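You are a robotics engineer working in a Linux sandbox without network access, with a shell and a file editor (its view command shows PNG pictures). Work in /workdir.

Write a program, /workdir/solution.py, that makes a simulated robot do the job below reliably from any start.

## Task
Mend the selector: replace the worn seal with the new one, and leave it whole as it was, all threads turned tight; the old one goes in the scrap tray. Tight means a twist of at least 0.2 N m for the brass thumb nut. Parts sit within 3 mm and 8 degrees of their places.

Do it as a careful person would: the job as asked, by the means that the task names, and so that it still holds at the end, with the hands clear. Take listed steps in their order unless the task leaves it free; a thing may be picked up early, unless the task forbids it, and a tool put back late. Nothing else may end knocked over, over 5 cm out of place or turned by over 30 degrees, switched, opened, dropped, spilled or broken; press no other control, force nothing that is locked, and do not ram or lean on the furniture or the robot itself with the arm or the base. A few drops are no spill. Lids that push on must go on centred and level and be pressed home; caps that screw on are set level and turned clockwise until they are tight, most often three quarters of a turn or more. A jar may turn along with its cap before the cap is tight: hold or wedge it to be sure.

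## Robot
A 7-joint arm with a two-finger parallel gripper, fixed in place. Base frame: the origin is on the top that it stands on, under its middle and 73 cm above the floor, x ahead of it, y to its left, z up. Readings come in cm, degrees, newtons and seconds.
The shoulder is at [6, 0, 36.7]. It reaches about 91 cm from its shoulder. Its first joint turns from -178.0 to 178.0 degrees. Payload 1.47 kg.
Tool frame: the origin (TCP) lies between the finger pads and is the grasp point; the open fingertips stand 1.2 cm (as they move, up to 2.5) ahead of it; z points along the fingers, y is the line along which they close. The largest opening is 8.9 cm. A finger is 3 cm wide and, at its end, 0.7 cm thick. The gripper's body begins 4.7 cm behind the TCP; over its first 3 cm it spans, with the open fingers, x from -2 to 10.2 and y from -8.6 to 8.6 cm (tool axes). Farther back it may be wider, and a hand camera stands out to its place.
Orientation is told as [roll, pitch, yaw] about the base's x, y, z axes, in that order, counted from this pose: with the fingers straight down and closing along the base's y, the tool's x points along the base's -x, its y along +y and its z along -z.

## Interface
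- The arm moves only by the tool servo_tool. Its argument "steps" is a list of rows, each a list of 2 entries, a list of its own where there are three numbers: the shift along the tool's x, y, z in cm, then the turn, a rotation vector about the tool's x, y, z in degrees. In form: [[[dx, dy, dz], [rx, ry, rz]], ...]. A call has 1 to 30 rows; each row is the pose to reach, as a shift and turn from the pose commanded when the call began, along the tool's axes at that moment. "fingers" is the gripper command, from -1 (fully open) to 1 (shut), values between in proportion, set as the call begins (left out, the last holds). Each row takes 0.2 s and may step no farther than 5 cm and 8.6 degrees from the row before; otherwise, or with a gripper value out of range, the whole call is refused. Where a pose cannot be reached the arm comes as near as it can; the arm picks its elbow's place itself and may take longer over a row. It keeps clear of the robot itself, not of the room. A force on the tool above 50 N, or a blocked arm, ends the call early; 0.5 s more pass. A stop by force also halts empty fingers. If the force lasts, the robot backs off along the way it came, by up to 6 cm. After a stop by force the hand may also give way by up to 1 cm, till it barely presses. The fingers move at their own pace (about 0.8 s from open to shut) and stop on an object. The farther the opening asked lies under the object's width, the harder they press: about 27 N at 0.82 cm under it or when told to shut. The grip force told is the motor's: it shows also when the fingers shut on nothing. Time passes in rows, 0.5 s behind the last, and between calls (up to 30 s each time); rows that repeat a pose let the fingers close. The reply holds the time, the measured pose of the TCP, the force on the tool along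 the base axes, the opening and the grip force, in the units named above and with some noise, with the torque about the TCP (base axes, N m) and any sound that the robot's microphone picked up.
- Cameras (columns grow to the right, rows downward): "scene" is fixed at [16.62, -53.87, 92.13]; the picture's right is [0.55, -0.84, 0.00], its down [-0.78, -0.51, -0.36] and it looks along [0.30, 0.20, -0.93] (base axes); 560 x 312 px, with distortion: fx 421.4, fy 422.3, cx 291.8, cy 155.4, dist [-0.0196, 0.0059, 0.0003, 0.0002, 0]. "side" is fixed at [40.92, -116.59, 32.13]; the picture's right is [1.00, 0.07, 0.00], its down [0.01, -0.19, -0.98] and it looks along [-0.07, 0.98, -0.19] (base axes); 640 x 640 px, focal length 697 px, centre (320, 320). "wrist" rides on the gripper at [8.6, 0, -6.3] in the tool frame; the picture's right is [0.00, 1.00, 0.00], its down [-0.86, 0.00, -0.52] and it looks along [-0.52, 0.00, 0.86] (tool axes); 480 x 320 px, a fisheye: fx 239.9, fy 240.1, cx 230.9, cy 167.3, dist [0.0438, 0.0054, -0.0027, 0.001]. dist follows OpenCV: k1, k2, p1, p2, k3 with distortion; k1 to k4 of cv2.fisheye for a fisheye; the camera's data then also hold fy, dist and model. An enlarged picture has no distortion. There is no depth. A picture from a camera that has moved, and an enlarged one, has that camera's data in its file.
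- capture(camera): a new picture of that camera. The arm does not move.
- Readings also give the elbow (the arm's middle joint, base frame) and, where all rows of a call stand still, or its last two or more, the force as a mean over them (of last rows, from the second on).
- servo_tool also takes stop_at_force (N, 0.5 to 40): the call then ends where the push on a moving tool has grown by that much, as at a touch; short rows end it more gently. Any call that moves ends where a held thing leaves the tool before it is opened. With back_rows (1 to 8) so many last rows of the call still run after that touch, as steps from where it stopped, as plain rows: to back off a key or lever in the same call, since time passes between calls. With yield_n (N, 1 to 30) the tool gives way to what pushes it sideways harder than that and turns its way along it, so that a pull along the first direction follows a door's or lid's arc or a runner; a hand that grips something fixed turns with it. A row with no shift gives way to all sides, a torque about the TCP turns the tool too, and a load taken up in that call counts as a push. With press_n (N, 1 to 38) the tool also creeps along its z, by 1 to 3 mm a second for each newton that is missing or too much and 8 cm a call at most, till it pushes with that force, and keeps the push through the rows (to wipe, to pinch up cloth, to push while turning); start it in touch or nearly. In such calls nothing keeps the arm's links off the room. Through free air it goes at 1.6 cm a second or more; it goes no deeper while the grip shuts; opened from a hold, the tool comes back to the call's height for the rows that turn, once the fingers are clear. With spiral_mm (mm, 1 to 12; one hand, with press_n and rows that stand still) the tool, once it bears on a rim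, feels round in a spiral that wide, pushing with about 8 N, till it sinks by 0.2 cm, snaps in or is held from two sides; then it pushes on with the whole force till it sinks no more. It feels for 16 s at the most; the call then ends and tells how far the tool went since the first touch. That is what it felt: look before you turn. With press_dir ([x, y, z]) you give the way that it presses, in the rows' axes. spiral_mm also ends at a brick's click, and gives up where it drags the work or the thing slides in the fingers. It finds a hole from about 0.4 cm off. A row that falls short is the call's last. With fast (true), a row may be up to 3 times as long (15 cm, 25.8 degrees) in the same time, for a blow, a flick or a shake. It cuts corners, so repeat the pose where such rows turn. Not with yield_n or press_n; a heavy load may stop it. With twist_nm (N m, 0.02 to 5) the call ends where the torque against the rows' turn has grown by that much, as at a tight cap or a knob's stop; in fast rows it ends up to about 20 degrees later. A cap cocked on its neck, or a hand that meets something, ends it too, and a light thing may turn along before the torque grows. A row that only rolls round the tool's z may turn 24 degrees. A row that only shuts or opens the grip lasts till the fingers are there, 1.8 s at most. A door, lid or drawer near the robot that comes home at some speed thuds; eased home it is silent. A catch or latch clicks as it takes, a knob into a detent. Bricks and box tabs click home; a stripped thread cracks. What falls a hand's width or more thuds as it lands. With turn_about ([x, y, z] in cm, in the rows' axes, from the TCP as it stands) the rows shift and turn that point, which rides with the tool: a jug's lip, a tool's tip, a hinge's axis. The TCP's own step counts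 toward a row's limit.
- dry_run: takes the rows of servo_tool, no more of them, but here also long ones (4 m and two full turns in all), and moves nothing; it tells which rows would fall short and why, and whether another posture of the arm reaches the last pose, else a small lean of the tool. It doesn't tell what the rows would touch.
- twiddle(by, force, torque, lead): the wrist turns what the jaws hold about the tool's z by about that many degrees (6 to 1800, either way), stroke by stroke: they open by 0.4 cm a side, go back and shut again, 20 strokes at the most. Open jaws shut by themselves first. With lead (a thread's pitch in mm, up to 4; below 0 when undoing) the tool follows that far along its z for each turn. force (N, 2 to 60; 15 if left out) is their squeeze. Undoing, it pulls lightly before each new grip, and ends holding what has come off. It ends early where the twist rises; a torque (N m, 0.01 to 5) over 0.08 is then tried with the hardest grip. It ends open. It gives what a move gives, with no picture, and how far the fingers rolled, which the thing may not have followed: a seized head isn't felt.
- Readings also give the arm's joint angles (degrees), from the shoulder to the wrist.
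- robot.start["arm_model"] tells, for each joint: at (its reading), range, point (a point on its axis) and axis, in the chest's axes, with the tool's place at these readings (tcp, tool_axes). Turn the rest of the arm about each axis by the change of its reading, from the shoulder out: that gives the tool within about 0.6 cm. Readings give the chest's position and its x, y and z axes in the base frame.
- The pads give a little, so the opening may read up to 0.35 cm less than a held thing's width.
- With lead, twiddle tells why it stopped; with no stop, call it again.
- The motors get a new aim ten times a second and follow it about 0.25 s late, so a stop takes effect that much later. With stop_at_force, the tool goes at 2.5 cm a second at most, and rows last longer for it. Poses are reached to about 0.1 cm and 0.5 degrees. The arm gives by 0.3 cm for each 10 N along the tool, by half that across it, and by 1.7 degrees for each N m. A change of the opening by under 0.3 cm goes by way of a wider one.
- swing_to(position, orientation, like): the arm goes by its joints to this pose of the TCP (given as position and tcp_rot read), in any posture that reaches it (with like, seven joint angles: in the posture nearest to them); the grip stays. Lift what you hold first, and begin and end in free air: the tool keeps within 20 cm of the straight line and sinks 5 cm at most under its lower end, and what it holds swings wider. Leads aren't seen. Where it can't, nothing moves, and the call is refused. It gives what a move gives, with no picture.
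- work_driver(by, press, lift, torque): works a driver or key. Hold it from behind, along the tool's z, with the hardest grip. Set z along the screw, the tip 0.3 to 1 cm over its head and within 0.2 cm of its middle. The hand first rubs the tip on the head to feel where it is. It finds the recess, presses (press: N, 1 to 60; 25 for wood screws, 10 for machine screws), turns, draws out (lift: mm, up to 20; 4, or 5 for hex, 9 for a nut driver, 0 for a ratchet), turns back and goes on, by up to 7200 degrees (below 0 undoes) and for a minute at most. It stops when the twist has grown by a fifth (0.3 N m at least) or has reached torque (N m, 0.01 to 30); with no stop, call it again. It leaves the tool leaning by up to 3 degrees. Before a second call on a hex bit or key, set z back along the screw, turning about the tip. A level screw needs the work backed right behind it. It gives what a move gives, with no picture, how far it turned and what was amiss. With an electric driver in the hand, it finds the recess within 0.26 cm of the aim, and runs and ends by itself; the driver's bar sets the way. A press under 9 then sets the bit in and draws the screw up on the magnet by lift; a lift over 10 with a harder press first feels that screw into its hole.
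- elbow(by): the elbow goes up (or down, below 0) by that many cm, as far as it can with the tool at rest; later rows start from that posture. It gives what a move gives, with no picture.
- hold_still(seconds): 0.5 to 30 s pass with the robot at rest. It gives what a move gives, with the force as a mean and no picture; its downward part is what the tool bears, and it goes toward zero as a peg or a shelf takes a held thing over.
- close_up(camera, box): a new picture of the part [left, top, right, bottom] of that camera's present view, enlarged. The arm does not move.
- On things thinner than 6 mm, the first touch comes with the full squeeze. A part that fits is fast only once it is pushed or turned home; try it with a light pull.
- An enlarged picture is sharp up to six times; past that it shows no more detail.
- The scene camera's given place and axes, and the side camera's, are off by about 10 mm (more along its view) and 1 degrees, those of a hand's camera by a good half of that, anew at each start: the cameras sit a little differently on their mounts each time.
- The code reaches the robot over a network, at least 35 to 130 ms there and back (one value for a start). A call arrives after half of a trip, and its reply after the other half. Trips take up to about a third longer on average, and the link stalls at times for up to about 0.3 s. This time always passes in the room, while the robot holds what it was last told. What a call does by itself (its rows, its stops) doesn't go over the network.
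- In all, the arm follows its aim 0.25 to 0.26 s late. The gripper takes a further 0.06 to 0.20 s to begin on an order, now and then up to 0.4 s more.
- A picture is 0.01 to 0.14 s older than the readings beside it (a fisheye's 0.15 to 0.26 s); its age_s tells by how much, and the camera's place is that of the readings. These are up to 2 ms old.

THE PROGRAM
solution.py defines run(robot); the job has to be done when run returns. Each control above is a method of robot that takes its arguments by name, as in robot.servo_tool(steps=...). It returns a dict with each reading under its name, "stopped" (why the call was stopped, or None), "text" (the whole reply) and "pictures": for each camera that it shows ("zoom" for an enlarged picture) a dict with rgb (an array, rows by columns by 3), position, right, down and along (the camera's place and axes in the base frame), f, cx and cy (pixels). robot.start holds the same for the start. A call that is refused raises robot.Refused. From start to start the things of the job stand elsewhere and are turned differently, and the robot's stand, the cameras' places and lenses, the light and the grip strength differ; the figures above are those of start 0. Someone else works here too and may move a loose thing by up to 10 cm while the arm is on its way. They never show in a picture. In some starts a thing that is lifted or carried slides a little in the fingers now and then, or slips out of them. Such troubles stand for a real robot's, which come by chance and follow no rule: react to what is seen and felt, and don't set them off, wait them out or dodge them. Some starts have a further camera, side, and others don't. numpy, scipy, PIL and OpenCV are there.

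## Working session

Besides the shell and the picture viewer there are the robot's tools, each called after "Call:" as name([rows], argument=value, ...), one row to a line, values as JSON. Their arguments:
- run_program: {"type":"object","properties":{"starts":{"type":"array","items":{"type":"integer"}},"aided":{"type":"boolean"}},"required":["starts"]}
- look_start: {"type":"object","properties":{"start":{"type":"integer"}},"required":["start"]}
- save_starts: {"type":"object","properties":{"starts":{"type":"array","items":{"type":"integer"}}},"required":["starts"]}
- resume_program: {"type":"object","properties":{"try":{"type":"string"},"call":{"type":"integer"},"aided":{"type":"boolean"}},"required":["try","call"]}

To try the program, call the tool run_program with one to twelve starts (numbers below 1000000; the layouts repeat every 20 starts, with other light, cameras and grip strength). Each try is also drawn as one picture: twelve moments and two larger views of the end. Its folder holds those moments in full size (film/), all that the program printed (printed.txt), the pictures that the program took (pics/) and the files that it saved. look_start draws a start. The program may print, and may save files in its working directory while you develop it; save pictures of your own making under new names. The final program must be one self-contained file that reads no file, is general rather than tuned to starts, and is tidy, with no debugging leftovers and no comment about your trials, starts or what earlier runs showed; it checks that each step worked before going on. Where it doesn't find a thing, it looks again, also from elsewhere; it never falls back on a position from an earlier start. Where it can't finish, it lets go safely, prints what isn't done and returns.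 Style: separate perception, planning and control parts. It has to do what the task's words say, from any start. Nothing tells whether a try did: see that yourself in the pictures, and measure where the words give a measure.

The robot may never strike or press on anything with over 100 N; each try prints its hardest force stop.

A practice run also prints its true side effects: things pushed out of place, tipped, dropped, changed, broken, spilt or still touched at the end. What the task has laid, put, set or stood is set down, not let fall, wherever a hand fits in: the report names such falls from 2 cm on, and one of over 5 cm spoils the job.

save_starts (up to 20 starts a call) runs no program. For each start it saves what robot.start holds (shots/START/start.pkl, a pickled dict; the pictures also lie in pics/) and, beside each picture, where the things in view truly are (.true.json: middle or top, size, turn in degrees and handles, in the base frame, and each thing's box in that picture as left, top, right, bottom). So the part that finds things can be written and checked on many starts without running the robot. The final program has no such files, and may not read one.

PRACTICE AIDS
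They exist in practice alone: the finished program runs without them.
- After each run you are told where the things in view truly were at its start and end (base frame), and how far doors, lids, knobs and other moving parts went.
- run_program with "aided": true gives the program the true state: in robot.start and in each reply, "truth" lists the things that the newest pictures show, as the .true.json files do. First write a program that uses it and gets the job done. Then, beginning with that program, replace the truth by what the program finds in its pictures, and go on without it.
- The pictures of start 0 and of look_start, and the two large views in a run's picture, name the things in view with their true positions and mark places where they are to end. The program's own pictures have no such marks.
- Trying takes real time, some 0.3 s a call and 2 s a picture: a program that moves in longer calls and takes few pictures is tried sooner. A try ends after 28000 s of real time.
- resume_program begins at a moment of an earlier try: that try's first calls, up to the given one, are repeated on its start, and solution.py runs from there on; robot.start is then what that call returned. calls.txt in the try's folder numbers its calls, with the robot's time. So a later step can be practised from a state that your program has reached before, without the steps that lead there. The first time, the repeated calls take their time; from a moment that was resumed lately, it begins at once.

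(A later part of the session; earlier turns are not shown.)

```bash
cd /workdir && sed -n 545,660p runs/050_start57/log.txt | cut -c1-260
```

```text
508  847.0    . servo 13 [0.0, 0.0, -0.0, 0.0, 0.0, -290.0] {} p [48.99, -39.77, 10.05] F [-0.5, -0.8, 0.2] M [0.02, 0.02, 0.0] gap 3.48 0.1 j7 -125.5   J [-70, 45, 32, 98] E 54
509  848.2    . hold_ 0  {'seconds': 0.5} p [48.98, -39.81, 10.05] F [-0.2, -0.3, 0.4] M [0.01, -0.01, -0.02] gap 3.48 0.0 j7 -125.2   J [-70, 45, 31, 98] E 54
510  849.0    . servo 1 [0.0, 0.0, -0.0, -0.0, 0.01, -0.0] {} p [48.98, -39.81, 10.05] F [0.2, -0.3, 0.0] M [-0.03, -0.01, 0.02] gap 3.48 0.1 j7 -125.2   J [-70, 45, 31, 98] E 54
511  850.3    . servo 1 [0.0, 0.0, 0.0, 0.0, 0.0, 0.0] {'fingers': 1.0} p [48.99, -39.8, 10.05] F [1.2, 0.8, -0.8] M [-0.01, -0.02, -0.02] gap 2.5 20.2 j7 -125.3   J [-70, 45, 31, 98] E 54
512  853.5    . servo 13 [0.0, 0.0, 0.08, 0.0, 0.0, 290.0] {'twist_nm': 0.1} p [48.97, -39.82, 9.97] F [0.4, -0.9, -0.1] M [0.03, -0.01, 0.05] gap 2.5 19.6 j7 129.0   J [-21, 44, -25, 99] E 55
513  854.5    . servo 1 [0.0, 0.0, 0.0, 0.0, 0.0, 0.0] {'fingers': 0.20898876404494382} p [48.95, -39.83, 10.07] F [0.6, -0.6, -0.7] M [0.04, 0.0, 0.06] gap 3.52 0.2 j7 128.9   J [-21, 43, -25, 99] E 55
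514  857.9    . servo 13 [0.0, 0.0, -0.0, 0.0, 0.0, -290.0] {} p [49.07, -39.79, 10.13] F [-1.1, -0.3, 0.5] M [0.05, 0.0, 0.04] gap 3.52 0.1 j7 -125.8   J [-70, 46, 31, 98] E 54
515  859.0    . hold_ 0  {'seconds': 0.5} p [49.03, -39.76, 10.1] F [0.1, 0.1, -0.3] M [0.03, -0.01, 0.03] gap 3.52 0.2 j7 -125.8   J [-70, 46, 31, 98] E 54
516  859.8    . servo 1 [-0.0, -0.0, -0.0, -0.0, -0.01, 0.01] {} p [49.03, -39.76, 10.09] F [0.1, 0.0, -0.7] M [0.0, 0.0, -0.01] gap 3.52 0.1 j7 -125.8   J [-70, 46, 31, 98] E 54
517  861.1    . servo 1 [0.0, 0.0, 0.0, 0.0, 0.0, 0.0] {'fingers': 1.0} p [49.01, -39.76, 10.07] F [-0.2, 0.6, 0.1] M [0.01, 0.04, 0.04] gap 2.49 20.3 j7 -125.8   J [-70, 46, 31, 98] E 54
518  863.3    . servo 13 [0.0, 0.0, 0.08, 0.0, 0.0, 290.0] {'twist_nm': 0.1} p [49.05, -39.78, 10.05] F [-0.2, 0.6, -0.6] M [-0.04, -0.01, -0.09] gap 2.49 20.3 j7 -56.6 stopped in row 4: the torque grew by the amount asked; the commanded pose is now the measur
519  864.3    . servo 1 [0.0, 0.0, 0.0, 0.0, 0.0, 0.0] {'fingers': 0.14157303370786511} p [49.05, -39.78, 10.05] F [0.8, -0.6, 0.2] M [0.02, -0.02, 0.03] gap 3.82 0.0 j7 -56.6   J [-58, 42, 18, 99] E 55
520  865.7    . servo 4 [0.02, 0.0, -3.5, -0.0, 0.0, 0.0] {} p [49.01, -39.75, 13.51] F [0.5, -0.2, -0.9] M [-0.03, -0.02, 0.02] gap 3.82 0.0 j7 -57.6   J [-59, 38, 19, 100] E 57
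520  865.7 run_down [far nut:P([5.787 0.015 7.809] yaw -134.7 tilt 0.0) [ 49.005 -39.804   0.   ] 0] -> None  cpu 0.1
521  868.2    . servo 9 [-5.58, -4.25, -4.07, -0.13, -0.39, 37.26] {} p [42.2, -38.23, 17.54] F [-0.2, -0.3, -0.4] M [0.02, -0.01, 0.01] gap 3.82 0.1 j7 -29.1   J [-58, 23, 12, 114] E 61
522  869.7    . servo 1 [0.0, 0.0, 0.0, 0.0, 0.0, 0.0] {'fingers': -1.0} p [42.21, -38.24, 17.53] F [0.1, -0.8, 0.1] M [0.0, -0.03, 0.01] gap 8.87 0.0 j7 -29.1   J [-58, 23, 12, 114] E 61
523  871.3    . hold_ 0  {'seconds': 1.0} p [42.22, -38.24, 17.53] F [-0.5, 0.0, -0.3] M [0.01, -0.01, -0.06] gap 8.87 0.0 j7 -29.1   J [-58, 23, 12, 114] E 61
525  873.5    . servo 7 [7.98, 0.01, -0.03, -0.1, 0.05, 0.03] {} p [49.96, -40.06, 17.58] F [-0.4, -0.2, 0.0] M [0.01, 0.0, -0.02] gap 8.87 0.0 j7 -24.2   J [-52, 34, 12, 96] E 58
526  875.1    . hold_ 0  {'seconds': 1.0} p [49.94, -40.04, 17.58] F [0.2, 0.1, 1.1] M [0.01, -0.03, 0.03] gap 8.87 0.1 j7 -24.2   J [-52, 34, 12, 96] E 58
527  875.1 locate [[Silhouette Silhouette] function] -> P([ 5.802 -0.002  7.288] yaw 50.3 tilt 0.0) 0.02 cpu 0.2
527  875.1 _examine [far nut:P([ 5.802 -0.002  7.288] yaw 50.3 tilt 0.0) [ 49.006 -39.784   8.584] 30.000] -> True  cpu 0.3
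528  876.9    . servo 1 [0.0, 0.0, 0.0, 0.0, 0.0, 0.0] {'fingers': 0.14157303370786511} p [49.94, -40.04, 17.57] F [1.0, 0.4, 0.0] M [-0.03, 0.0, 0.0] gap 3.83 0.1 j7 -24.2   J [-52, 34, 12, 96] E 58
529  881.3    . servo 19 [-0.99, 0.0, 3.89, 0.09, -0.01, -115.0] {} p [48.96, -39.79, 13.67] F [0.1, -0.2, 0.5] M [0.0, 0.0, -0.02] gap 3.83 0.0 j7 -127.4   J [-70, 41, 32, 99] E 56
530  883.0    . hold_ 0  {'seconds': 1.0} p [48.96, -39.8, 13.69] F [-0.1, 0.5, -0.1] M [0.01, -0.02, 0.02] gap 3.83 0.0 j7 -127.3   J [-70, 41, 32, 99] E 56
531  884.2    . servo 3 [-0.0, 0.01, 1.8, 0.02, 0.0, -0.08] {} p [49.01, -39.85, 11.97] F [0.0, -0.9, 0.1] M [-0.01, 0.0, 0.01] gap 3.83 0.1 j7 -126.5   J [-70, 44, 32, 98] E 55
532  886.2    . servo 7 [0.0, 0.0, 1.7, -0.0, -0.0, 0.0] {'stop_at_force': 4.0} p [48.94, -39.87, 10.16] F [0.5, 0.1, -0.5] M [0.0, -0.01, 0.0] gap 3.83 0.1 j7 -125.9   J [-70, 45, 31, 98] E 54
533  887.7    . servo 1 [0.0, 0.0, 0.0, 0.0, 0.0, 0.0] {'fingers': 1.0} p [49.01, -39.82, 10.19] F [1.8, -0.7, 0.6] M [-0.02, -0.04, 0.0] gap 2.5 19.9 j7 -125.9   J [-70, 45, 31, 98] E 54
534  890.9    . servo 13 [0.0, 0.0, 0.0, 0.0, 0.0, 290.0] {} p [48.96, -39.78, 10.22] F [-0.2, -0.6, 1.1] M [0.05, 0.02, 0.09] gap 2.5 20.3 j7 129.2   J [-21, 43, -25, 98] E 55
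535  892.1    . servo 1 [0.0, 0.0, 0.0, 0.0, 0.0, 0.0] {'fingers': 0.14157303370786511} p [48.96, -39.78, 10.22] F [-0.4, 1.0, -0.9] M [0.0, 0.04, -0.01] gap 3.81 0.1 j7 129.3   J [-21, 43, -25, 98] E 55
536  895.4    . servo 13 [0.0, 0.0, -0.0, 0.0, 0.0, -290.0] {} p [49.02, -39.84, 10.22] F [0.5, -0.1, -0.4] M [-0.01, 0.0, 0.03] gap 3.81 0.0 j7 -125.3   J [-69, 45, 31, 98] E 54
537  896.4    . servo 1 [0.0, 0.0, 0.0, 0.0, 0.0, 0.0] {'fingers': 1.0} p [48.99, -39.78, 10.19] F [-0.8, 1.8, 0.2] M [0.07, -0.11, -0.03] gap 2.54 19.6 j7 -125.4   J [-70, 45, 31, 98] E 54
538  899.6    . servo 13 [0.0, 0.0, 0.0, 0.0, 0.0, 290.0] {} p [48.97, -39.82, 10.21] F [-0.5, 0.3, -0.3] M [0.04, -0.03, 0.12] gap 2.54 20.3 j7 129.2   J [-21, 43, -25, 99] E 55
539  900.7    . servo 1 [0.0, 0.0, 0.0, 0.0, 0.0, 0.0] {'fingers': 0.14157303370786511} p [48.97, -39.83, 10.2] F [-0.2, 0.7, -0.1] M [0.02, -0.01, 0.01] gap 3.83 0.1 j7 129.2   J [-21, 43, -25, 99] E 55
540  903.9    . servo 13 [0.0, 0.0, -0.0, 0.0, 0.0, -290.0] {} p [48.94, -39.77, 10.2] F [-0.4, 0.0, -1.0] M [0.01, -0.04, 0.01] gap 3.83 0.1 j7 -126.0   J [-69, 45, 31, 98] E 54
541  912.8    . twidd 0  {'by': 90, 'force': 60, 'torque': 0.25, 'lead': 0.1} p [49.03, -39.82, 10.24] F [0.2, 0.4, 0.2] M [-0.01, 0.01, -0.03] gap 3.81 0.1 j7 -51.5   J [-48, 40, 6, 99] E 56
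542  916.3    . servo 14 [-0.02, -0.02, 0.05, -0.16, 0.0, -89.82] {} p [48.99, -39.82, 10.07] F [-0.9, 0.1, 0.9] M [0.03, -0.02, -0.02] gap 3.81 0.2 j7 -130.1   J [-62, 43, 23, 99] E 55
543  917.5    . servo 1 [0.0, 0.0, 0.0, 0.0, 0.0, 0.0] {'fingers': 1.0} p [49.01, -39.82, 10.08] F [0.2, 0.6, 1.1] M [-0.03, 0.07, 0.03] gap 2.48 19.6 j7 -130.1   J [-62, 43, 23, 99] E 55
544  920.7    . servo 13 [0.0, 0.0, 0.0, 0.0, 0.0, 290.0] {} p [48.9, -39.8, 9.99] F [-1.8, 0.5, -1.0] M [-0.03, 0.06, 0.13] gap 2.48 19.6 j7 124.3   J [-14, 46, -33, 98] E 53
545  921.8    . servo 1 [0.0, 0.0, 0.0, 0.0, 0.0, 0.0] {'fingers': 0.14157303370786511} p [49.02, -39.9, 10.2] F [0.3, -0.1, 0.2] M [-0.04, -0.02, 0.05] gap 3.82 0.0 j7 124.4   J [-14, 46, -33, 98] E 53
546  925.0    . servo 13 [0.0, 0.0, -0.0, 0.0, 0.0, -290.0] {} p [48.99, -39.79, 10.15] F [0.0, -0.5, 0.4] M [0.04, -0.03, 0.05] gap 3.82 0.0 j7 -130.0   J [-63, 43, 24, 99] E 55
547  926.2    . servo 1 [0.0, 0.0, 0.0, 0.0, 0.0, 0.0] {'fingers': 1.0} p [49.0, -39.77, 10.16] F [-2.2, -0.2, 0.0] M [0.03, 0.03, -0.02] gap 2.52 20.4 j7 -130.0   J [-63, 43, 23, 99] E 55
548  929.5    . servo 13 [0.0, 0.0, 0.0, 0.0, 0.0, 290.0] {} p [48.99, -39.8, 10.2] F [0.5, 0.1, -0.7] M [0.0, 0.01, -0.01] gap 2.5 19.5 j7 123.9   J [-14, 46, -34, 98] E 54
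549  930.7    . servo 1 [0.0, 0.0, 0.0, 0.0, 0.0, 0.0] {'fingers': 0.14157303370786511} p [48.99, -39.8, 10.19] F [0.1, 0.3, 0.2] M [-0.01, 0.03, 0.03] gap 3.86 0.0 j7 123.9   J [-14, 46, -34, 98] E 54
550  933.9    . servo 13 [0.0, 0.0, -0.0, 0.0, 0.0, -290.0] {} p [49.08, -39.77, 10.15] F [-0.2, -0.7, -0.5] M [-0.01, 0.03, -0.03] gap 3.86 0.1 j7 -130.9   J [-62, 43, 22, 99] E 55
551  951.9    . twidd 0  {'by': 90, 'force': 60, 'torque': 0.23, 'lead': 0.1} p [48.97, -39.8, 10.19] F [0.5, 0.4, 0.1] M [-0.04, 0.0, -0.03] gap 3.86 0.1 j7 -55.3   J [-44, 40, 2, 100] E 56
552  955.3    . servo 14 [0.03, 0.01, 0.0, 0.16, -0.16, -89.12] {} p [49.07, -39.88, 10.24] F [-1.1, -0.4, -0.7] M [-0.01, 0.03, 0.0] gap 3.86 0.1 j7 -133.4   J [-59, 42, 19, 99] E 55
553  956.5    . servo 1 [0.0, 0.0, 0.0, 0.0, 0.0, 0.0] {'fingers': 1.0} p [49.03, -39.9, 10.24] F [-1.9, 0.3, -0.2] M [-0.02, -0.01, -0.02] gap 2.47 20.3 j7 -133.3   J [-59, 42, 19, 99] E 55
554  959.8    . servo 13 [0.0, 0.0, 0.0, 0.0, 0.0, 290.0] {} p [49.08, -39.82, 10.28] F [-1.7, 0.2, 0.8] M [0.02, 0.05, 0.03] gap 2.52 19.5 j7 122.1   J [-11, 48, -38, 97] E 53
555  960.9    . servo 1 [0.0, 0.0, 0.0, 0.0, 0.0, 0.0] {'fingers': 0.14157303370786511} p [49.17, -39.76, 10.29] F [-0.1, 0.5, 0.5] M [-0.01, 0.01, 0.0] gap 3.81 0.1 j7 122.4   J [-11, 48, -38, 97] E 53
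556  964.4    . servo 13 [0.0, 0.0, -0.0, 0.0, 0.0, -290.0] {} p [49.08, -39.84, 10.17] F [0.8, -1.2, -0.2] M [0.0, -0.02, -0.02] gap 3.81 0.0 j7 -133.8   J [-59, 42, 18, 99] E 55
557  965.6    . servo 1 [0.0, 0.0, 0.0, 0.0, 0.0, 0.0] {'fingers': 1.0} p [49.01, -39.84, 10.18] F [-2.7, 0.8, 0.5] M [0.01, -0.04, -0.06] gap 2.5 19.9 j7 -133.8   J [-59, 42, 18, 99] E 55
558  969.6    . servo 13 [0.0, 0.0, 0.0, 0.0, 0.0, 290.0] {} p [49.17, -39.82, 10.2] F [2.6, -0.3, -0.6] M [-0.03, -0.08, -0.05] gap 2.53 20.1 j7 121.8   J [-11, 48, -38, 97] E 53
559  971.4    . servo 1 [0.0, 0.0, 0.0, 0.0, 0.0, 0.0] {'fingers': 0.14157303370786511} p [49.08, -39.88, 10.2] F [0.0, -0.3, 0.0] M [0.02, -0.04, 0.0] gap 3.82 0.1 j7 121.7   J [-11, 48, -38, 97] E 53
560  974.6    . servo 13 [0.0, 0.0, -0.0, 0.0, 0.0, -290.0] {} p [49.03, -39.75, 10.25] F [-0.6, -0.2, 0.0] M [-0.02, 0.0, -0.01] gap 3.82 0.1 j7 -133.6   J [-58, 41, 18, 99] E 55
561  983.4    . twidd 0  {'by': 90, 'force': 60, 'torque': 0.21, 'lead': 0.1} p [49.03, -39.8, 10.23] F [-0.4, -0.1, -0.1] M [0.0, 0.01, -0.01] gap 3.82 0.1 j7 -54.8   J [-42, 40, 0, 100] E 56
562  986.9    . servo 14 [-0.03, -0.0, 0.04, -0.0, 0.16, -90.12] {} p [48.88, -39.74, 10.17] F [-0.1, 0.3, 0.4] M [-0.01, 0.04, 0.04] gap 3.82 0.0 j7 -134.3   J [-58, 42, 18, 99] E 55
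563  988.1    . servo 1 [0.0, 0.0, 0.0, 0.0, 0.0, 0.0] {'fingers': 1.0} p [48.97, -39.72, 10.18] F [0.7, 0.8, -1.1] M [0.0, 0.05, -0.02] gap 2.52 19.8 j7 -134.3   J [-58, 42, 18, 99] E 55
564  991.3    . servo 13 [0.0, 0.0, 0.0, 0.0, 0.0, 290.0] {} p [49.03, -39.81, 10.23] F [-0.3, -0.8, -0.3] M [-0.05, -0.02, 0.03] gap 2.52 19.8 j7 121.2   J [-11, 48, -38, 97] E 53
565  992.4    . servo 1 [0.0, 0.0, 0.0, 0.0, 0.0, 0.0] {'fingers': 0.14157303370786511} p [49.01, -39.81, 10.19] F [-0.8, 0.6, 0.4] M [-0.01, 0.0, 0.01] gap 3.82 0.1 j7 121.2   J [-11, 48, -38, 97] E 53
566  995.6    . servo 13 [0.0, 0.0, -0.0, 0.0, 0.0, -290.0] {} p [49.05, -39.72, 10.26] F [0.0, 0.0, -0.1] M [0.02, 0.04, -0.01] gap 3.82 0.0 j7 -134.2   J [-58, 41, 18, 99] E 56
567  996.8    . servo 1 [0.0, 0.0, 0.0, 0.0, 0.0, 0.0] {'fingers': 1.0} p [49.02, -39.74, 10.22] F [-0.6, -0.6, 0.1] M [-0.06, 0.02, 0.03] gap 2.53 20.0 j7 -134.1   J [-58, 42, 17, 99] E 55
568 1000.0    . servo 13 [0.0, 0.0, 0.0, 0.0, 0.0, 290.0] {} p [48.98, -39.81, 10.28] F [1.1, -2.2, 1.0] M [-0.05, -0.01, -0.02] gap 2.53 20.0 j7 121.1   J [-11, 48, -38, 98] E 53
569 1001.3    . servo 1 [0.0, 0.0, 0.0, 0.0, 0.0, 0.0] {'fingers': 0.14157303370786511} p [48.91, -39.72, 10.16] F [0.0, 0.1, 1.0] M [-0.01, 0.03, 0.01] gap 3.85 0.0 j7 121.1   J [-11, 48, -38, 98] E 53
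570 1004.7    . servo 13 [0.0, 0.0, -0.0, 0.0, 0.0, -290.0] {} p [49.03, -39.81, 10.23] F [0.9, -0.5, 1.4] M [-0.01, -0.01, 0.03] gap 3.85 0.0 j7 -134.2   J [-58, 42, 17, 99] E 56
571 1022.3    . twidd 0  {'by': 90, 'force': 60, 'torque': 0.21, 'lead': 0.1} p [49.03, -39.8, 10.18] F [0.6, -0.1, 0.4] M [-0.03, -0.03, 0.0] gap 3.86 0.0 j7 -56.2   J [-43, 40, 0, 99] E 56
572 1025.7    . servo 14 [-0.03, -0.0, -0.01, -0.08, -0.23, -89.12] {} p [49.02, -39.76, 10.19] F [0.8, -0.1, 0.3] M [0.01, -0.01, 0.0] gap 3.86 0.1 j7 -134.2   J [-58, 42, 17, 99] E 55
573 1027.2    . servo 4 [0.0, 0.0, -3.5, -0.0, -0.0, -0.0] {} p [48.96, -39.81, 13.74] F [0.9, -0.5, -0.1] M [0.0, 0.01, -0.02] gap 3.86 0.0 j7 -135.1   J [-59, 38, 19, 99] E 57
573 1027.2 tighten [far nut:P([ 5.802 -0.002  7.288] yaw 50.3 tilt 0.0) [ 49.005 -39.804   0.   ]] -> False  cpu 0.2
574 1029.4    . servo 8 [9.75, -6.28, -0.02, 0.0, 0.0, -0.54] {} p [40.73, -31.57, 13.61] F [0.4, 0.2, 0.1] M [-0.04, 0.0, -0.01] gap 3.86 0.1 j7 -135.7   J [-64, 20, 21, 128] E 63
575 1031.0    . hold_ 0  {'seconds': 1.0} p [40.74, -31.59, 13.61] F [0.1, 0.4, 0.8] M [-0.02, -0.02, -0.04] gap 3.86 0.0 j7 -135.7   J [-64, 20, 21, 128] E 62
576 1032.3    . servo 3 [-0.02, 0.03, 1.75, 0.0, -0.1, -0.08] {} p [40.84, -31.55, 11.96] F [-0.6, -0.4, -0.4] M [-0.03, -0.02, -0.02] gap 3.86 0.1 j7 -134.5   J [-63, 22, 20, 128] E 62
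577 1034.3    . servo 7 [0.0, 0.0, 1.7, 0.0, -0.0, 0.0] {'stop_at_force': 4.0} p [40.84, -31.53, 10.34] F [-0.5, -0.8, 0.7] M [0.0, -0.01, -0.01] gap 3.84 0.2 j7 -133.4   J [-62, 25, 19, 128] E 61
578 1035.5    . servo 1 [0.0, 0.0, 0.0, 0.0, 0.0, 0.0] {'fingers': 1.0} p [40.8, -31.56, 10.37] F [-0.9, 0.2, 0.2] M [0.02, -0.07, -0.07] gap 2.53 20.2 j7 -133.3   J [-62, 25, 19, 128] E 61
579 1038.8    . servo 13 [0.0, 0.0, 0.0, 0.0, 0.0, 290.0] {} p [40.85, -31.59, 10.34] F [0.2, 0.6, 0.1] M [-0.02, 0.01, 0.07] gap 2.53 19.5 j7 121.5   J [-4, 30, -37, 127] E 60
580 1039.8    . servo 1 [0.0, 0.0, 0.0, 0.0, 0.0, 0.0] {'fingers': 0.14157303370786511} p [40.84, -31.59, 10.33] F [-0.1, 1.2, 0.4] M [0.01, 0.03, 0.0] gap 3.86 0.1 j7 121.5   J [-4, 30, -37, 127] E 60
581 1043.2    . servo 13 [0.0, 0.0, -0.0, 0.0, 0.0, -290.0] {} p [40.85, -31.61, 10.3] F [-0.5, 0.1, 0.5] M [0.0, 0.02, -0.01] gap 3.86 0.1 j7 -132.8   J [-62, 25, 19, 128] E 61
582 1044.4    . servo 1 [0.0, 0.0, 0.0, 0.0, 0.0, 0.0] {'fingers': 1.0} p [40.82, -31.6, 10.3] F [-0.7, -0.5, 0.9] M [0.04, -0.06, -0.01] gap 2.51 19.8 j7 -133.1   J [-62, 25, 19, 128] E 61
583 1047.7    . servo 13 [0.0, 0.0, 0.0, 0.0, 0.0, 290.0] {} p [40.91, -31.62, 10.32] F [-0.8, 2.6, 0.1] M [0.09, 0.01, 0.05] gap 2.51 19.5 j7 121.0   J [-4, 30, -37, 126] E 60
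584 1048.7    . servo 1 [0.0, 0.0, 0.0, 0.0, 0.0, 0.0] {'fingers': 0.14157303370786511} p [40.82, -31.68, 10.29] F [-0.3, 0.4, 0.1] M [0.02, 0.01, 0.01] gap 3.84 0.0 j7 121.6   J [-4, 30, -37, 126] E 60
585 1051.9    . servo 13 [0.0, 0.0, -0.0, 0.0, 0.0, -290.0] {} p [40.87, -31.59, 10.29] F [-0.4, 0.5, -0.8] M [-0.02, 0.01, -0.01] gap 3.84 0.0 j7 -133.4   J [-62, 25, 19, 128] E 61
586 1067.8    . twidd 0  {'by': 90, 'force': 60, 'torque': 0.25, 'lead': 0.1} p [40.8, -31.61, 10.24] F [0.2, 1.1, 0.2] M [-0.02, -0.01, 0.0] gap 3.84 0.0 j7 -55.1   J [-44, 24, 2, 128] E 62
587 1071.2    . servo 14 [0.0, -0.01, 0.03, -0.16, -0.16, -88.96] {} p [40.81, -31.65, 10.23] F [0.1, -0.6, 0.8] M [0.01, -0.02, 0.01] gap 3.84 0.0 j7 -133.3   J [-61, 25, 18, 128] E 61
588 1072.4    . servo 1 [0.0, 0.0, 0.0, 0.0, 0.0, 0.0] {'fingers': 1.0} p [40.82, -31.62, 10.24] F [-1.1, 0.0, 1.0] M [-0.04, 0.05, 0.0] gap 2.5 19.7 j7 -133.2   J [-61, 25, 18, 128] E 61
589 1075.7    . servo 13 [0.0, 0.0, 0.0, 0.0, 0.0, 290.0] {} p [40.79, -31.59, 10.3] F [-0.8, 0.0, 1.9] M [0.03, 0.08, 0.01] gap 2.5 19.8 j7 121.1   J [-3, 30, -38, 127] E 60
590 1076.7    . servo 1 [0.0, 0.0, 0.0, 0.0, 0.0, 0.0] {'fingers': 0.14157303370786511} p [40.78, -31.59, 10.29] F [0.5, 0.5, 0.7] M [0.0, -0.04, -0.03] gap 3.83 0.1 j7 121.1   J [-3, 30, -38, 127] E 60
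591 1080.0    . servo 13 [0.0, 0.0, -0.0, 0.0, 0.0, -290.0] {} p [40.83, -31.61, 10.23] F [0.1, -0.7, -0.2] M [-0.02, -0.02, 0.04] gap 3.83 0.1 j7 -134.3   J [-59, 24, 16, 128] E 61
592 1081.3    . servo 1 [0.0, 0.0, 0.0, 0.0, 0.0, 0.0] {'fingers': 1.0} p [40.8, -31.62, 10.24] F [0.9, 1.1, -0.3] M [-0.03, 0.1, 0.01] gap 2.53 19.7 j7 -134.3   J [-59, 24, 16, 128] E 61
593 1084.5    . servo 13 [0.0, 0.0, 0.0, 0.0, 0.0, 290.0] {} p [40.79, -31.59, 10.26] F [-0.4, -1.7, -0.4] M [-0.01, -0.01, 0.07] gap 2.53 19.3 j7 120.0   J [-1, 30, -39, 127] E 60
594 1085.7    . servo 1 [0.0, 0.0, 0.0, 0.0, 0.0, 0.0] {'fingers': 0.14157303370786511} p [40.78, -31.59, 10.26] F [0.3, -0.4, 0.8] M [-0.02, 0.02, -0.01] gap 3.85 0.0 j7 120.0   J [-2, 30, -39, 127] E 60
595 1089.2    . servo 13 [0.0, 0.0, -0.0, 0.0, 0.0, -290.0] {} p [40.84, -31.58, 10.24] F [0.6, 0.1, -0.5] M [-0.03, 0.01, 0.01] gap 3.85 0.0 j7 -134.6   J [-58, 24, 15, 128] E 61
596 1105.0    . twidd 0  {'by': 90, 'force': 60, 'torque': 0.23, 'lead': 0.1} p [40.81, -31.62, 10.18] F [0.1, 0.6, 0.1] M [-0.01, 0.02, -0.02] gap 3.85 0.0 j7 -57.1   J [-40, 23, -2, 129] E 62
597 1108.5    . servo 14 [-0.01, -0.02, -0.03, 0.24, 0.08, -88.86] {} p [40.83, -31.53, 10.28] F [-0.3, 0.3, 0.3] M [-0.02, 0.0, -0.02] gap 3.85 0.0 j7 -135.1   J [-58, 24, 15, 128] E 61
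598 1109.7    . servo 1 [0.0, 0.0, 0.0, 0.0, 0.0, 0.0] {'fingers': 1.0} p [40.79, -31.54, 10.27] F [-1.2, 1.4, 0.1] M [0.0, 0.09, -0.02] gap 2.53 19.5 j7 -135.1   J [-58, 24, 15, 128] E 61
599 1112.9    . servo 13 [0.0, 0.0, 0.0, 0.0, 0.0, 290.0] {} p [40.81, -31.6, 10.33] F [-0.7, 0.5, 2.7] M [-0.01, 0.04, 0.07] gap 2.53 19.6 j7 120.1   J [0, 31, -40, 126] E 60
600 1114.0    . servo 1 [0.0, 0.0, 0.0, 0.0, 0.0, 0.0] {'fingers': 0.14157303370786511} p [40.81, -31.6, 10.32] F [-0.6, 0.0, 0.2] M [-0.01, -0.03, 0.01] gap 3.88 0.1 j7 120.1   J [-1, 31, -40, 126] E 60
601 1117.2    . servo 13 [0.0, 0.0, -0.0, 0.0, 0.0, -290.0] {} p [40.94, -31.58, 10.2] F [-0.4, 0.9, 1.2] M [-0.02, -0.04, -0.02] gap 3.86 0.1 j7 -135.5   J [-57, 24, 14, 128] E 61
602 1118.4    . servo 1 [0.0, 0.0, 0.0, 0.0, 0.0, 0.0] {'fingers': 1.0} p [40.82, -31.6, 10.18] F [-2.9, -1.2, 0.6] M [0.04, -0.05, 0.04] gap 2.53 19.7 j7 -135.4   J [-57, 24, 14, 128] E 61
603 1121.7    . servo 13 [0.0, 0.0, 0.0, 0.0, 0.0, 290.0] {} p [40.82, -31.62, 10.28] F [0.7, 0.0, 0.3] M [0.05, -0.06, 0.04] gap 2.53 19.7 j7 119.2   J [0, 31, -41, 126] E 60
604 1122.7    . servo 1 [0.0, 0.0, 0.0, 0.0, 0.0, 0.0] {'fingers': 0.14157303370786511} p [40.82, -31.62, 10.28] F [1.5, 0.3, -0.2] M [0.0, -0.02, 0.0] gap 3.83 0.1 j7 119.3   J [0, 31, -41, 126] E 60
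605 1125.9    . servo 13 [0.0, 0.0, -0.0, 0.0, 0.0, -290.0] {} p [40.78, -31.51, 10.29] F [1.1, -0.3, 0.1] M [-0.02, 0.0, -0.02] gap 3.83 0.1 j7 -136.3   J [-57, 24, 14, 128] E 62
606 1134.7    . twidd 0  {'by': 90, 'force': 60, 'torque': 0.21, 'lead': 0.1} p [40.8, -31.63, 10.25] F [-0.8, 0.2, 0.8] M [0.01, -0.01, -0.05] gap 3.83 0.0 j7 -56.5   J [-39, 24, -3, 128] E 62
607 1138.1    . servo 14 [0.01, -0.03, 0.04, -0.31, -0.0, -90.46] {} p [40.86, -31.54, 10.21] F [0.0, 0.7, 0.0] M [0.01, 0.0, -0.03] gap 3.83 0.2 j7 -136.2   J [-56, 24, 14, 128] E 61
608 1139.3    . servo 1 [0.0, 0.0, 0.0, 0.0, 0.0, 0.0] {'fingers': 1.0} p [40.81, -31.56, 10.22] F [-1.6, -0.3, 0.4] M [0.01, 0.0, -0.02] gap 2.52 19.2 j7 -136.1   J [-56, 24, 14, 128] E 61
609 1142.6    . servo 13 [0.0, 0.0, 0.0, 0.0, 0.0, 290.0] {} p [40.86, -31.59, 10.3] F [-1.6, -0.9, 3.0] M [0.06, -0.02, 0.07] gap 2.52 20.1 j7 118.3   J [0, 32, -41, 126] E 59
610 1143.8    . servo 1 [0.0, 0.0, 0.0, 0.0, 0.0, 0.0] {'fingers': 0.14157303370786511} p [40.87, -31.62, 10.19] F [0.2, -0.4, -1.3] M [-0.01, -0.02, -0.01] gap 3.84 0.0 j7 118.3   J [0, 32, -41, 126] E 59
611 1147.0    . servo 13 [0.0, 0.0, -0.0, 0.0, 0.0, -290.0] {} p [40.91, -31.59, 10.32] F [-1.1, 0.0, -0.2] M [0.01, 0.03, -0.02] gap 3.84 0.1 j7 -136.4   J [-56, 24, 14, 128] E 61
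612 1148.3    . servo 1 [0.0, 0.0, 0.0, 0.0, 0.0, 0.0] {'fingers': 1.0} p [40.84, -31.64, 10.23] F [-2.1, -0.5, 0.1] M [0.0, 0.1, 0.03] gap 2.52 19.8 j7 -136.4   J [-56, 24, 14, 128] E 61
613 1151.5    . servo 13 [0.0, 0.0, 0.0, 0.0, 0.0, 290.0] {} p [40.79, -31.59, 10.31] F [0.3, -1.3, -0.1] M [0.01, 0.01, 0.07] gap 2.52 19.9 j7 118.4   J [0, 32, -41, 126] E 60
614 1152.7    . servo 1 [0.0, 0.0, 0.0, 0.0, 0.0, 0.0] {'fingers': 0.14157303370786511} p [40.8, -31.53, 10.28] F [0.4, -0.8, 0.5] M [-0.03, 0.02, -0.04] gap 3.84 0.0 j7 118.5   J [0, 31, -41, 127] E 60
615 1156.0    . servo 13 [0.0, 0.0, -0.0, 0.0, 0.0, -290.0] {} p [40.92, -31.58, 10.28] F [0.7, 0.0, 0.6] M [-0.01, 0.01, -0.03] gap 3.84 0.1 j7 -136.4   J [-56, 24, 14, 128] E 61
616 1165.3    . twidd 0  {'by': 90, 'force': 60, 'torque': 0.21, 'lead': 0.1} p [40.82, -31.61, 10.24] F [-0.2, -0.1, 0.1] M [-0.01, 0.01, 0.0] gap 3.84 0.0 j7 -57.1   J [-38, 23, -4, 129] E 62
617 1168.7    . servo 14 [-0.02, -0.01, 0.03, 0.16, 0.16, -89.86] {} p [40.84, -31.56, 10.24] F [0.0, 0.1, -0.5] M [0.01, 0.0, 0.02] gap 3.84 0.1 j7 -137.1   J [-57, 24, 14, 128] E 61
618 1170.2    . servo 4 [0.0, 0.0, -3.5, 0.0, 0.0, 0.0] {} p [40.9, -31.58, 13.78] F [-0.5, -0.1, 0.9] M [-0.01, 0.04, 0.03] gap 3.84 0.0 j7 -138.8   J [-58, 19, 16, 128] E 63
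618 1170.2 tighten [near nut:P([-5.758  0.024  7.325] yaw 44.4 tilt 0.0) [ 40.8   -31.603   0.   ]] -> False  cpu 0.1
619 1172.4    . servo 8 [-9.81, 6.19, 0.02, 0.0, 0.0, 0.54] {} p [49.05, -39.71, 13.61] F [0.4, 0.1, 0.2] M [0.03, -0.01, 0.0] gap 3.84 0.1 j7 -137.7   J [-54, 37, 13, 99] E 57
620 1174.0    . hold_ 0  {'seconds': 1.0} p [49.04, -39.69, 13.62] F [-0.2, -0.2, 0.3] M [-0.02, -0.02, -0.01] gap 3.84 0.0 j7 -137.7   J [-54, 37, 13, 99] E 57
```

```bash
cd /workdir && for r in runs/*; do if [ -f $r/log.txt ]; then g=$(grep -o "'fingers': 1.0.*gap [0-9.]* [0-9.]*" $r/log.txt | head -1 | awk '{print $NF}'); echo -n "${r#runs/}:$g "; fi; done; echo; cat shots/17/pics/*wrist.true.json 2>/dev/null | head -c 2500
```

```text
013_start2:27.8 013_start4: 014_start2:28.0 014_start4:21.7 016_start2: 016_start23: 016_start3: 016_start4: 017_start2: 017_start4: 018_start2:27.6 018_start4:21.5 019_start2:27.7 019_start23:28.2 019_start3:25.0 019_start4:21.6 028_start2:28.3 030_start0:27.3 030_start6:28.2 030_start7:28.0 030_start9:27.3 034_start11:27.4 034_start12:28.1 034_start13:22.8 034_start14:21.4 034_start16:27.9 034_start6:28.2 039_start11:27.7 039_start17:27.9 039_start19:25.2 039_start21:28.3 039_start25:27.5 039_start28:28.1 039_start34:28.0 040_start10:27.9 040_start13:22.9 040_start15:28.2 040_start18:25.5 040_start21:27.5 040_start4:21.7 043_start15: 043_start9: 044_start15:28.0 044_start9:28.1 045_start15:28.0 045_start2:28.4 045_start9:27.8 046_start16:27.6 046_start2:28.2 046_start9:27.8 047_start14:22.1 047_start2:28.1 047_start9:28.0 048_start0:27.3 048_start15:28.0 048_start19:24.9 048_start8:27.9 049_start1:28.1 049_start12:27.2 049_start15:27.9 049_start19:24.7 049_start8:27.6 050_start40:27.7 050_start43:20.8 050_start44:27.8 050_start45:27.9 050_start46:28.0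 050_start47:27.6 050_start53:28.0 050_start54:27.6 050_start57:19.7 050_start58:27.7 
{"time_s": 0.0, "things": [{"name": "new seal", "centre": [35.6, -17.9, 0.6], "size": [3.2, 3.2, 1.2], "yaw": -78.0, "tilt": 0, "foot_top_z": [0.0, 1.2], "box": [162, 13, 190, 39]}, {"name": "stator head", "centre": [44.9, -35.7, 8.0], "size": [14.4, 4.0, 3.0], "yaw": -45.0, "tilt": 0, "foot_top_z": [6.5, 9.5], "box": [25, 62, 83, 156]}, {"name": "brass thumb nut", "centre": [40.8, -31.6, 8.1], "size": [2.5, 2.5, 1.6], "yaw": -45.0, "tilt": 0, "foot_top_z": [7.3, 8.9], "box": [46, 71, 71, 98]}, {"name": "brass thumb nut", "centre": [49.0, -39.8, 8.1], "size": [2.5, 2.5, 1.6], "yaw": -45.0, "tilt": 0, "foot_top_z": [7.3, 8.9], "box": [22, 136, 40, 156]}, {"name": "worn seal", "centre": [44.9, -35.7, 5.9], "size": [3.2, 3.2, 1.2], "yaw": -45.0, "tilt": 0, "foot_top_z": [5.3, 6.5]}, {"name": "scrap tray", "top": [58.4, -47.5, 0.4], "size": [10.0, 8.0], "yaw": -51.0}, {"name": "leaflet", "centre": [69.3, -18.8, 13.3], "size": [42.0, 19.3, 26.5], "yaw": -27.0, "tilt": 0, "foot_top_z": [0.0, 26.5], "box": [126, 104, 327, 354]}, {"name": "pipette tip", "centre": [18.7, 10.3, 3.0], "size": [1.3, 1.3, 4.8], "yaw": -45.0, "tilt": 0, "foot_top_z": [0.6, 5.4], "box": [384, -96, 422, -64]}, {"name": "reagent tube", "centre": [21.6, 13.1, 3.2], "size": [1.3, 1.3, 4.8], "yaw": -45.0, "tilt": 0, "foot_top_z": [0.8, 5.6], "box": [402, -70, 438, -38]}, {"name": "reagent tube", "centre": [24.4, 15.9, 3.2], "size": [1.3, 1.3, 4.8], "yaw": -45.0, "tilt": 0, "foot_top_z": [0.8, 5.6], "box": [419, -43, 451, -13]}, {"name": "pipette tip", "centre": [15.9, 7.4, 3.0], "size": [1.3, 1.3, 4.8], "yaw": -45.0, "tilt": 0, "foot_top_z": [0.6, 5.4]}, {"name": "filter cartridge", "centre": [27.2, 18.7, 3.5], "size": [1.6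, 1.6, 4.7], "yaw": -45.0, "tilt": 0, "foot_top_z": [1.1, 5.8], "box": [432, -17, 462, 13]}, {"name": "filter cartridge", "centre": [30.1, 21.6, 3.5], "size": [1.6, 1.6, 4.7], "yaw": -45.0, "tilt": 0, "foot_top_z": [1.1, 5.8], "box": [444, 10, 470, 35]}]}
```

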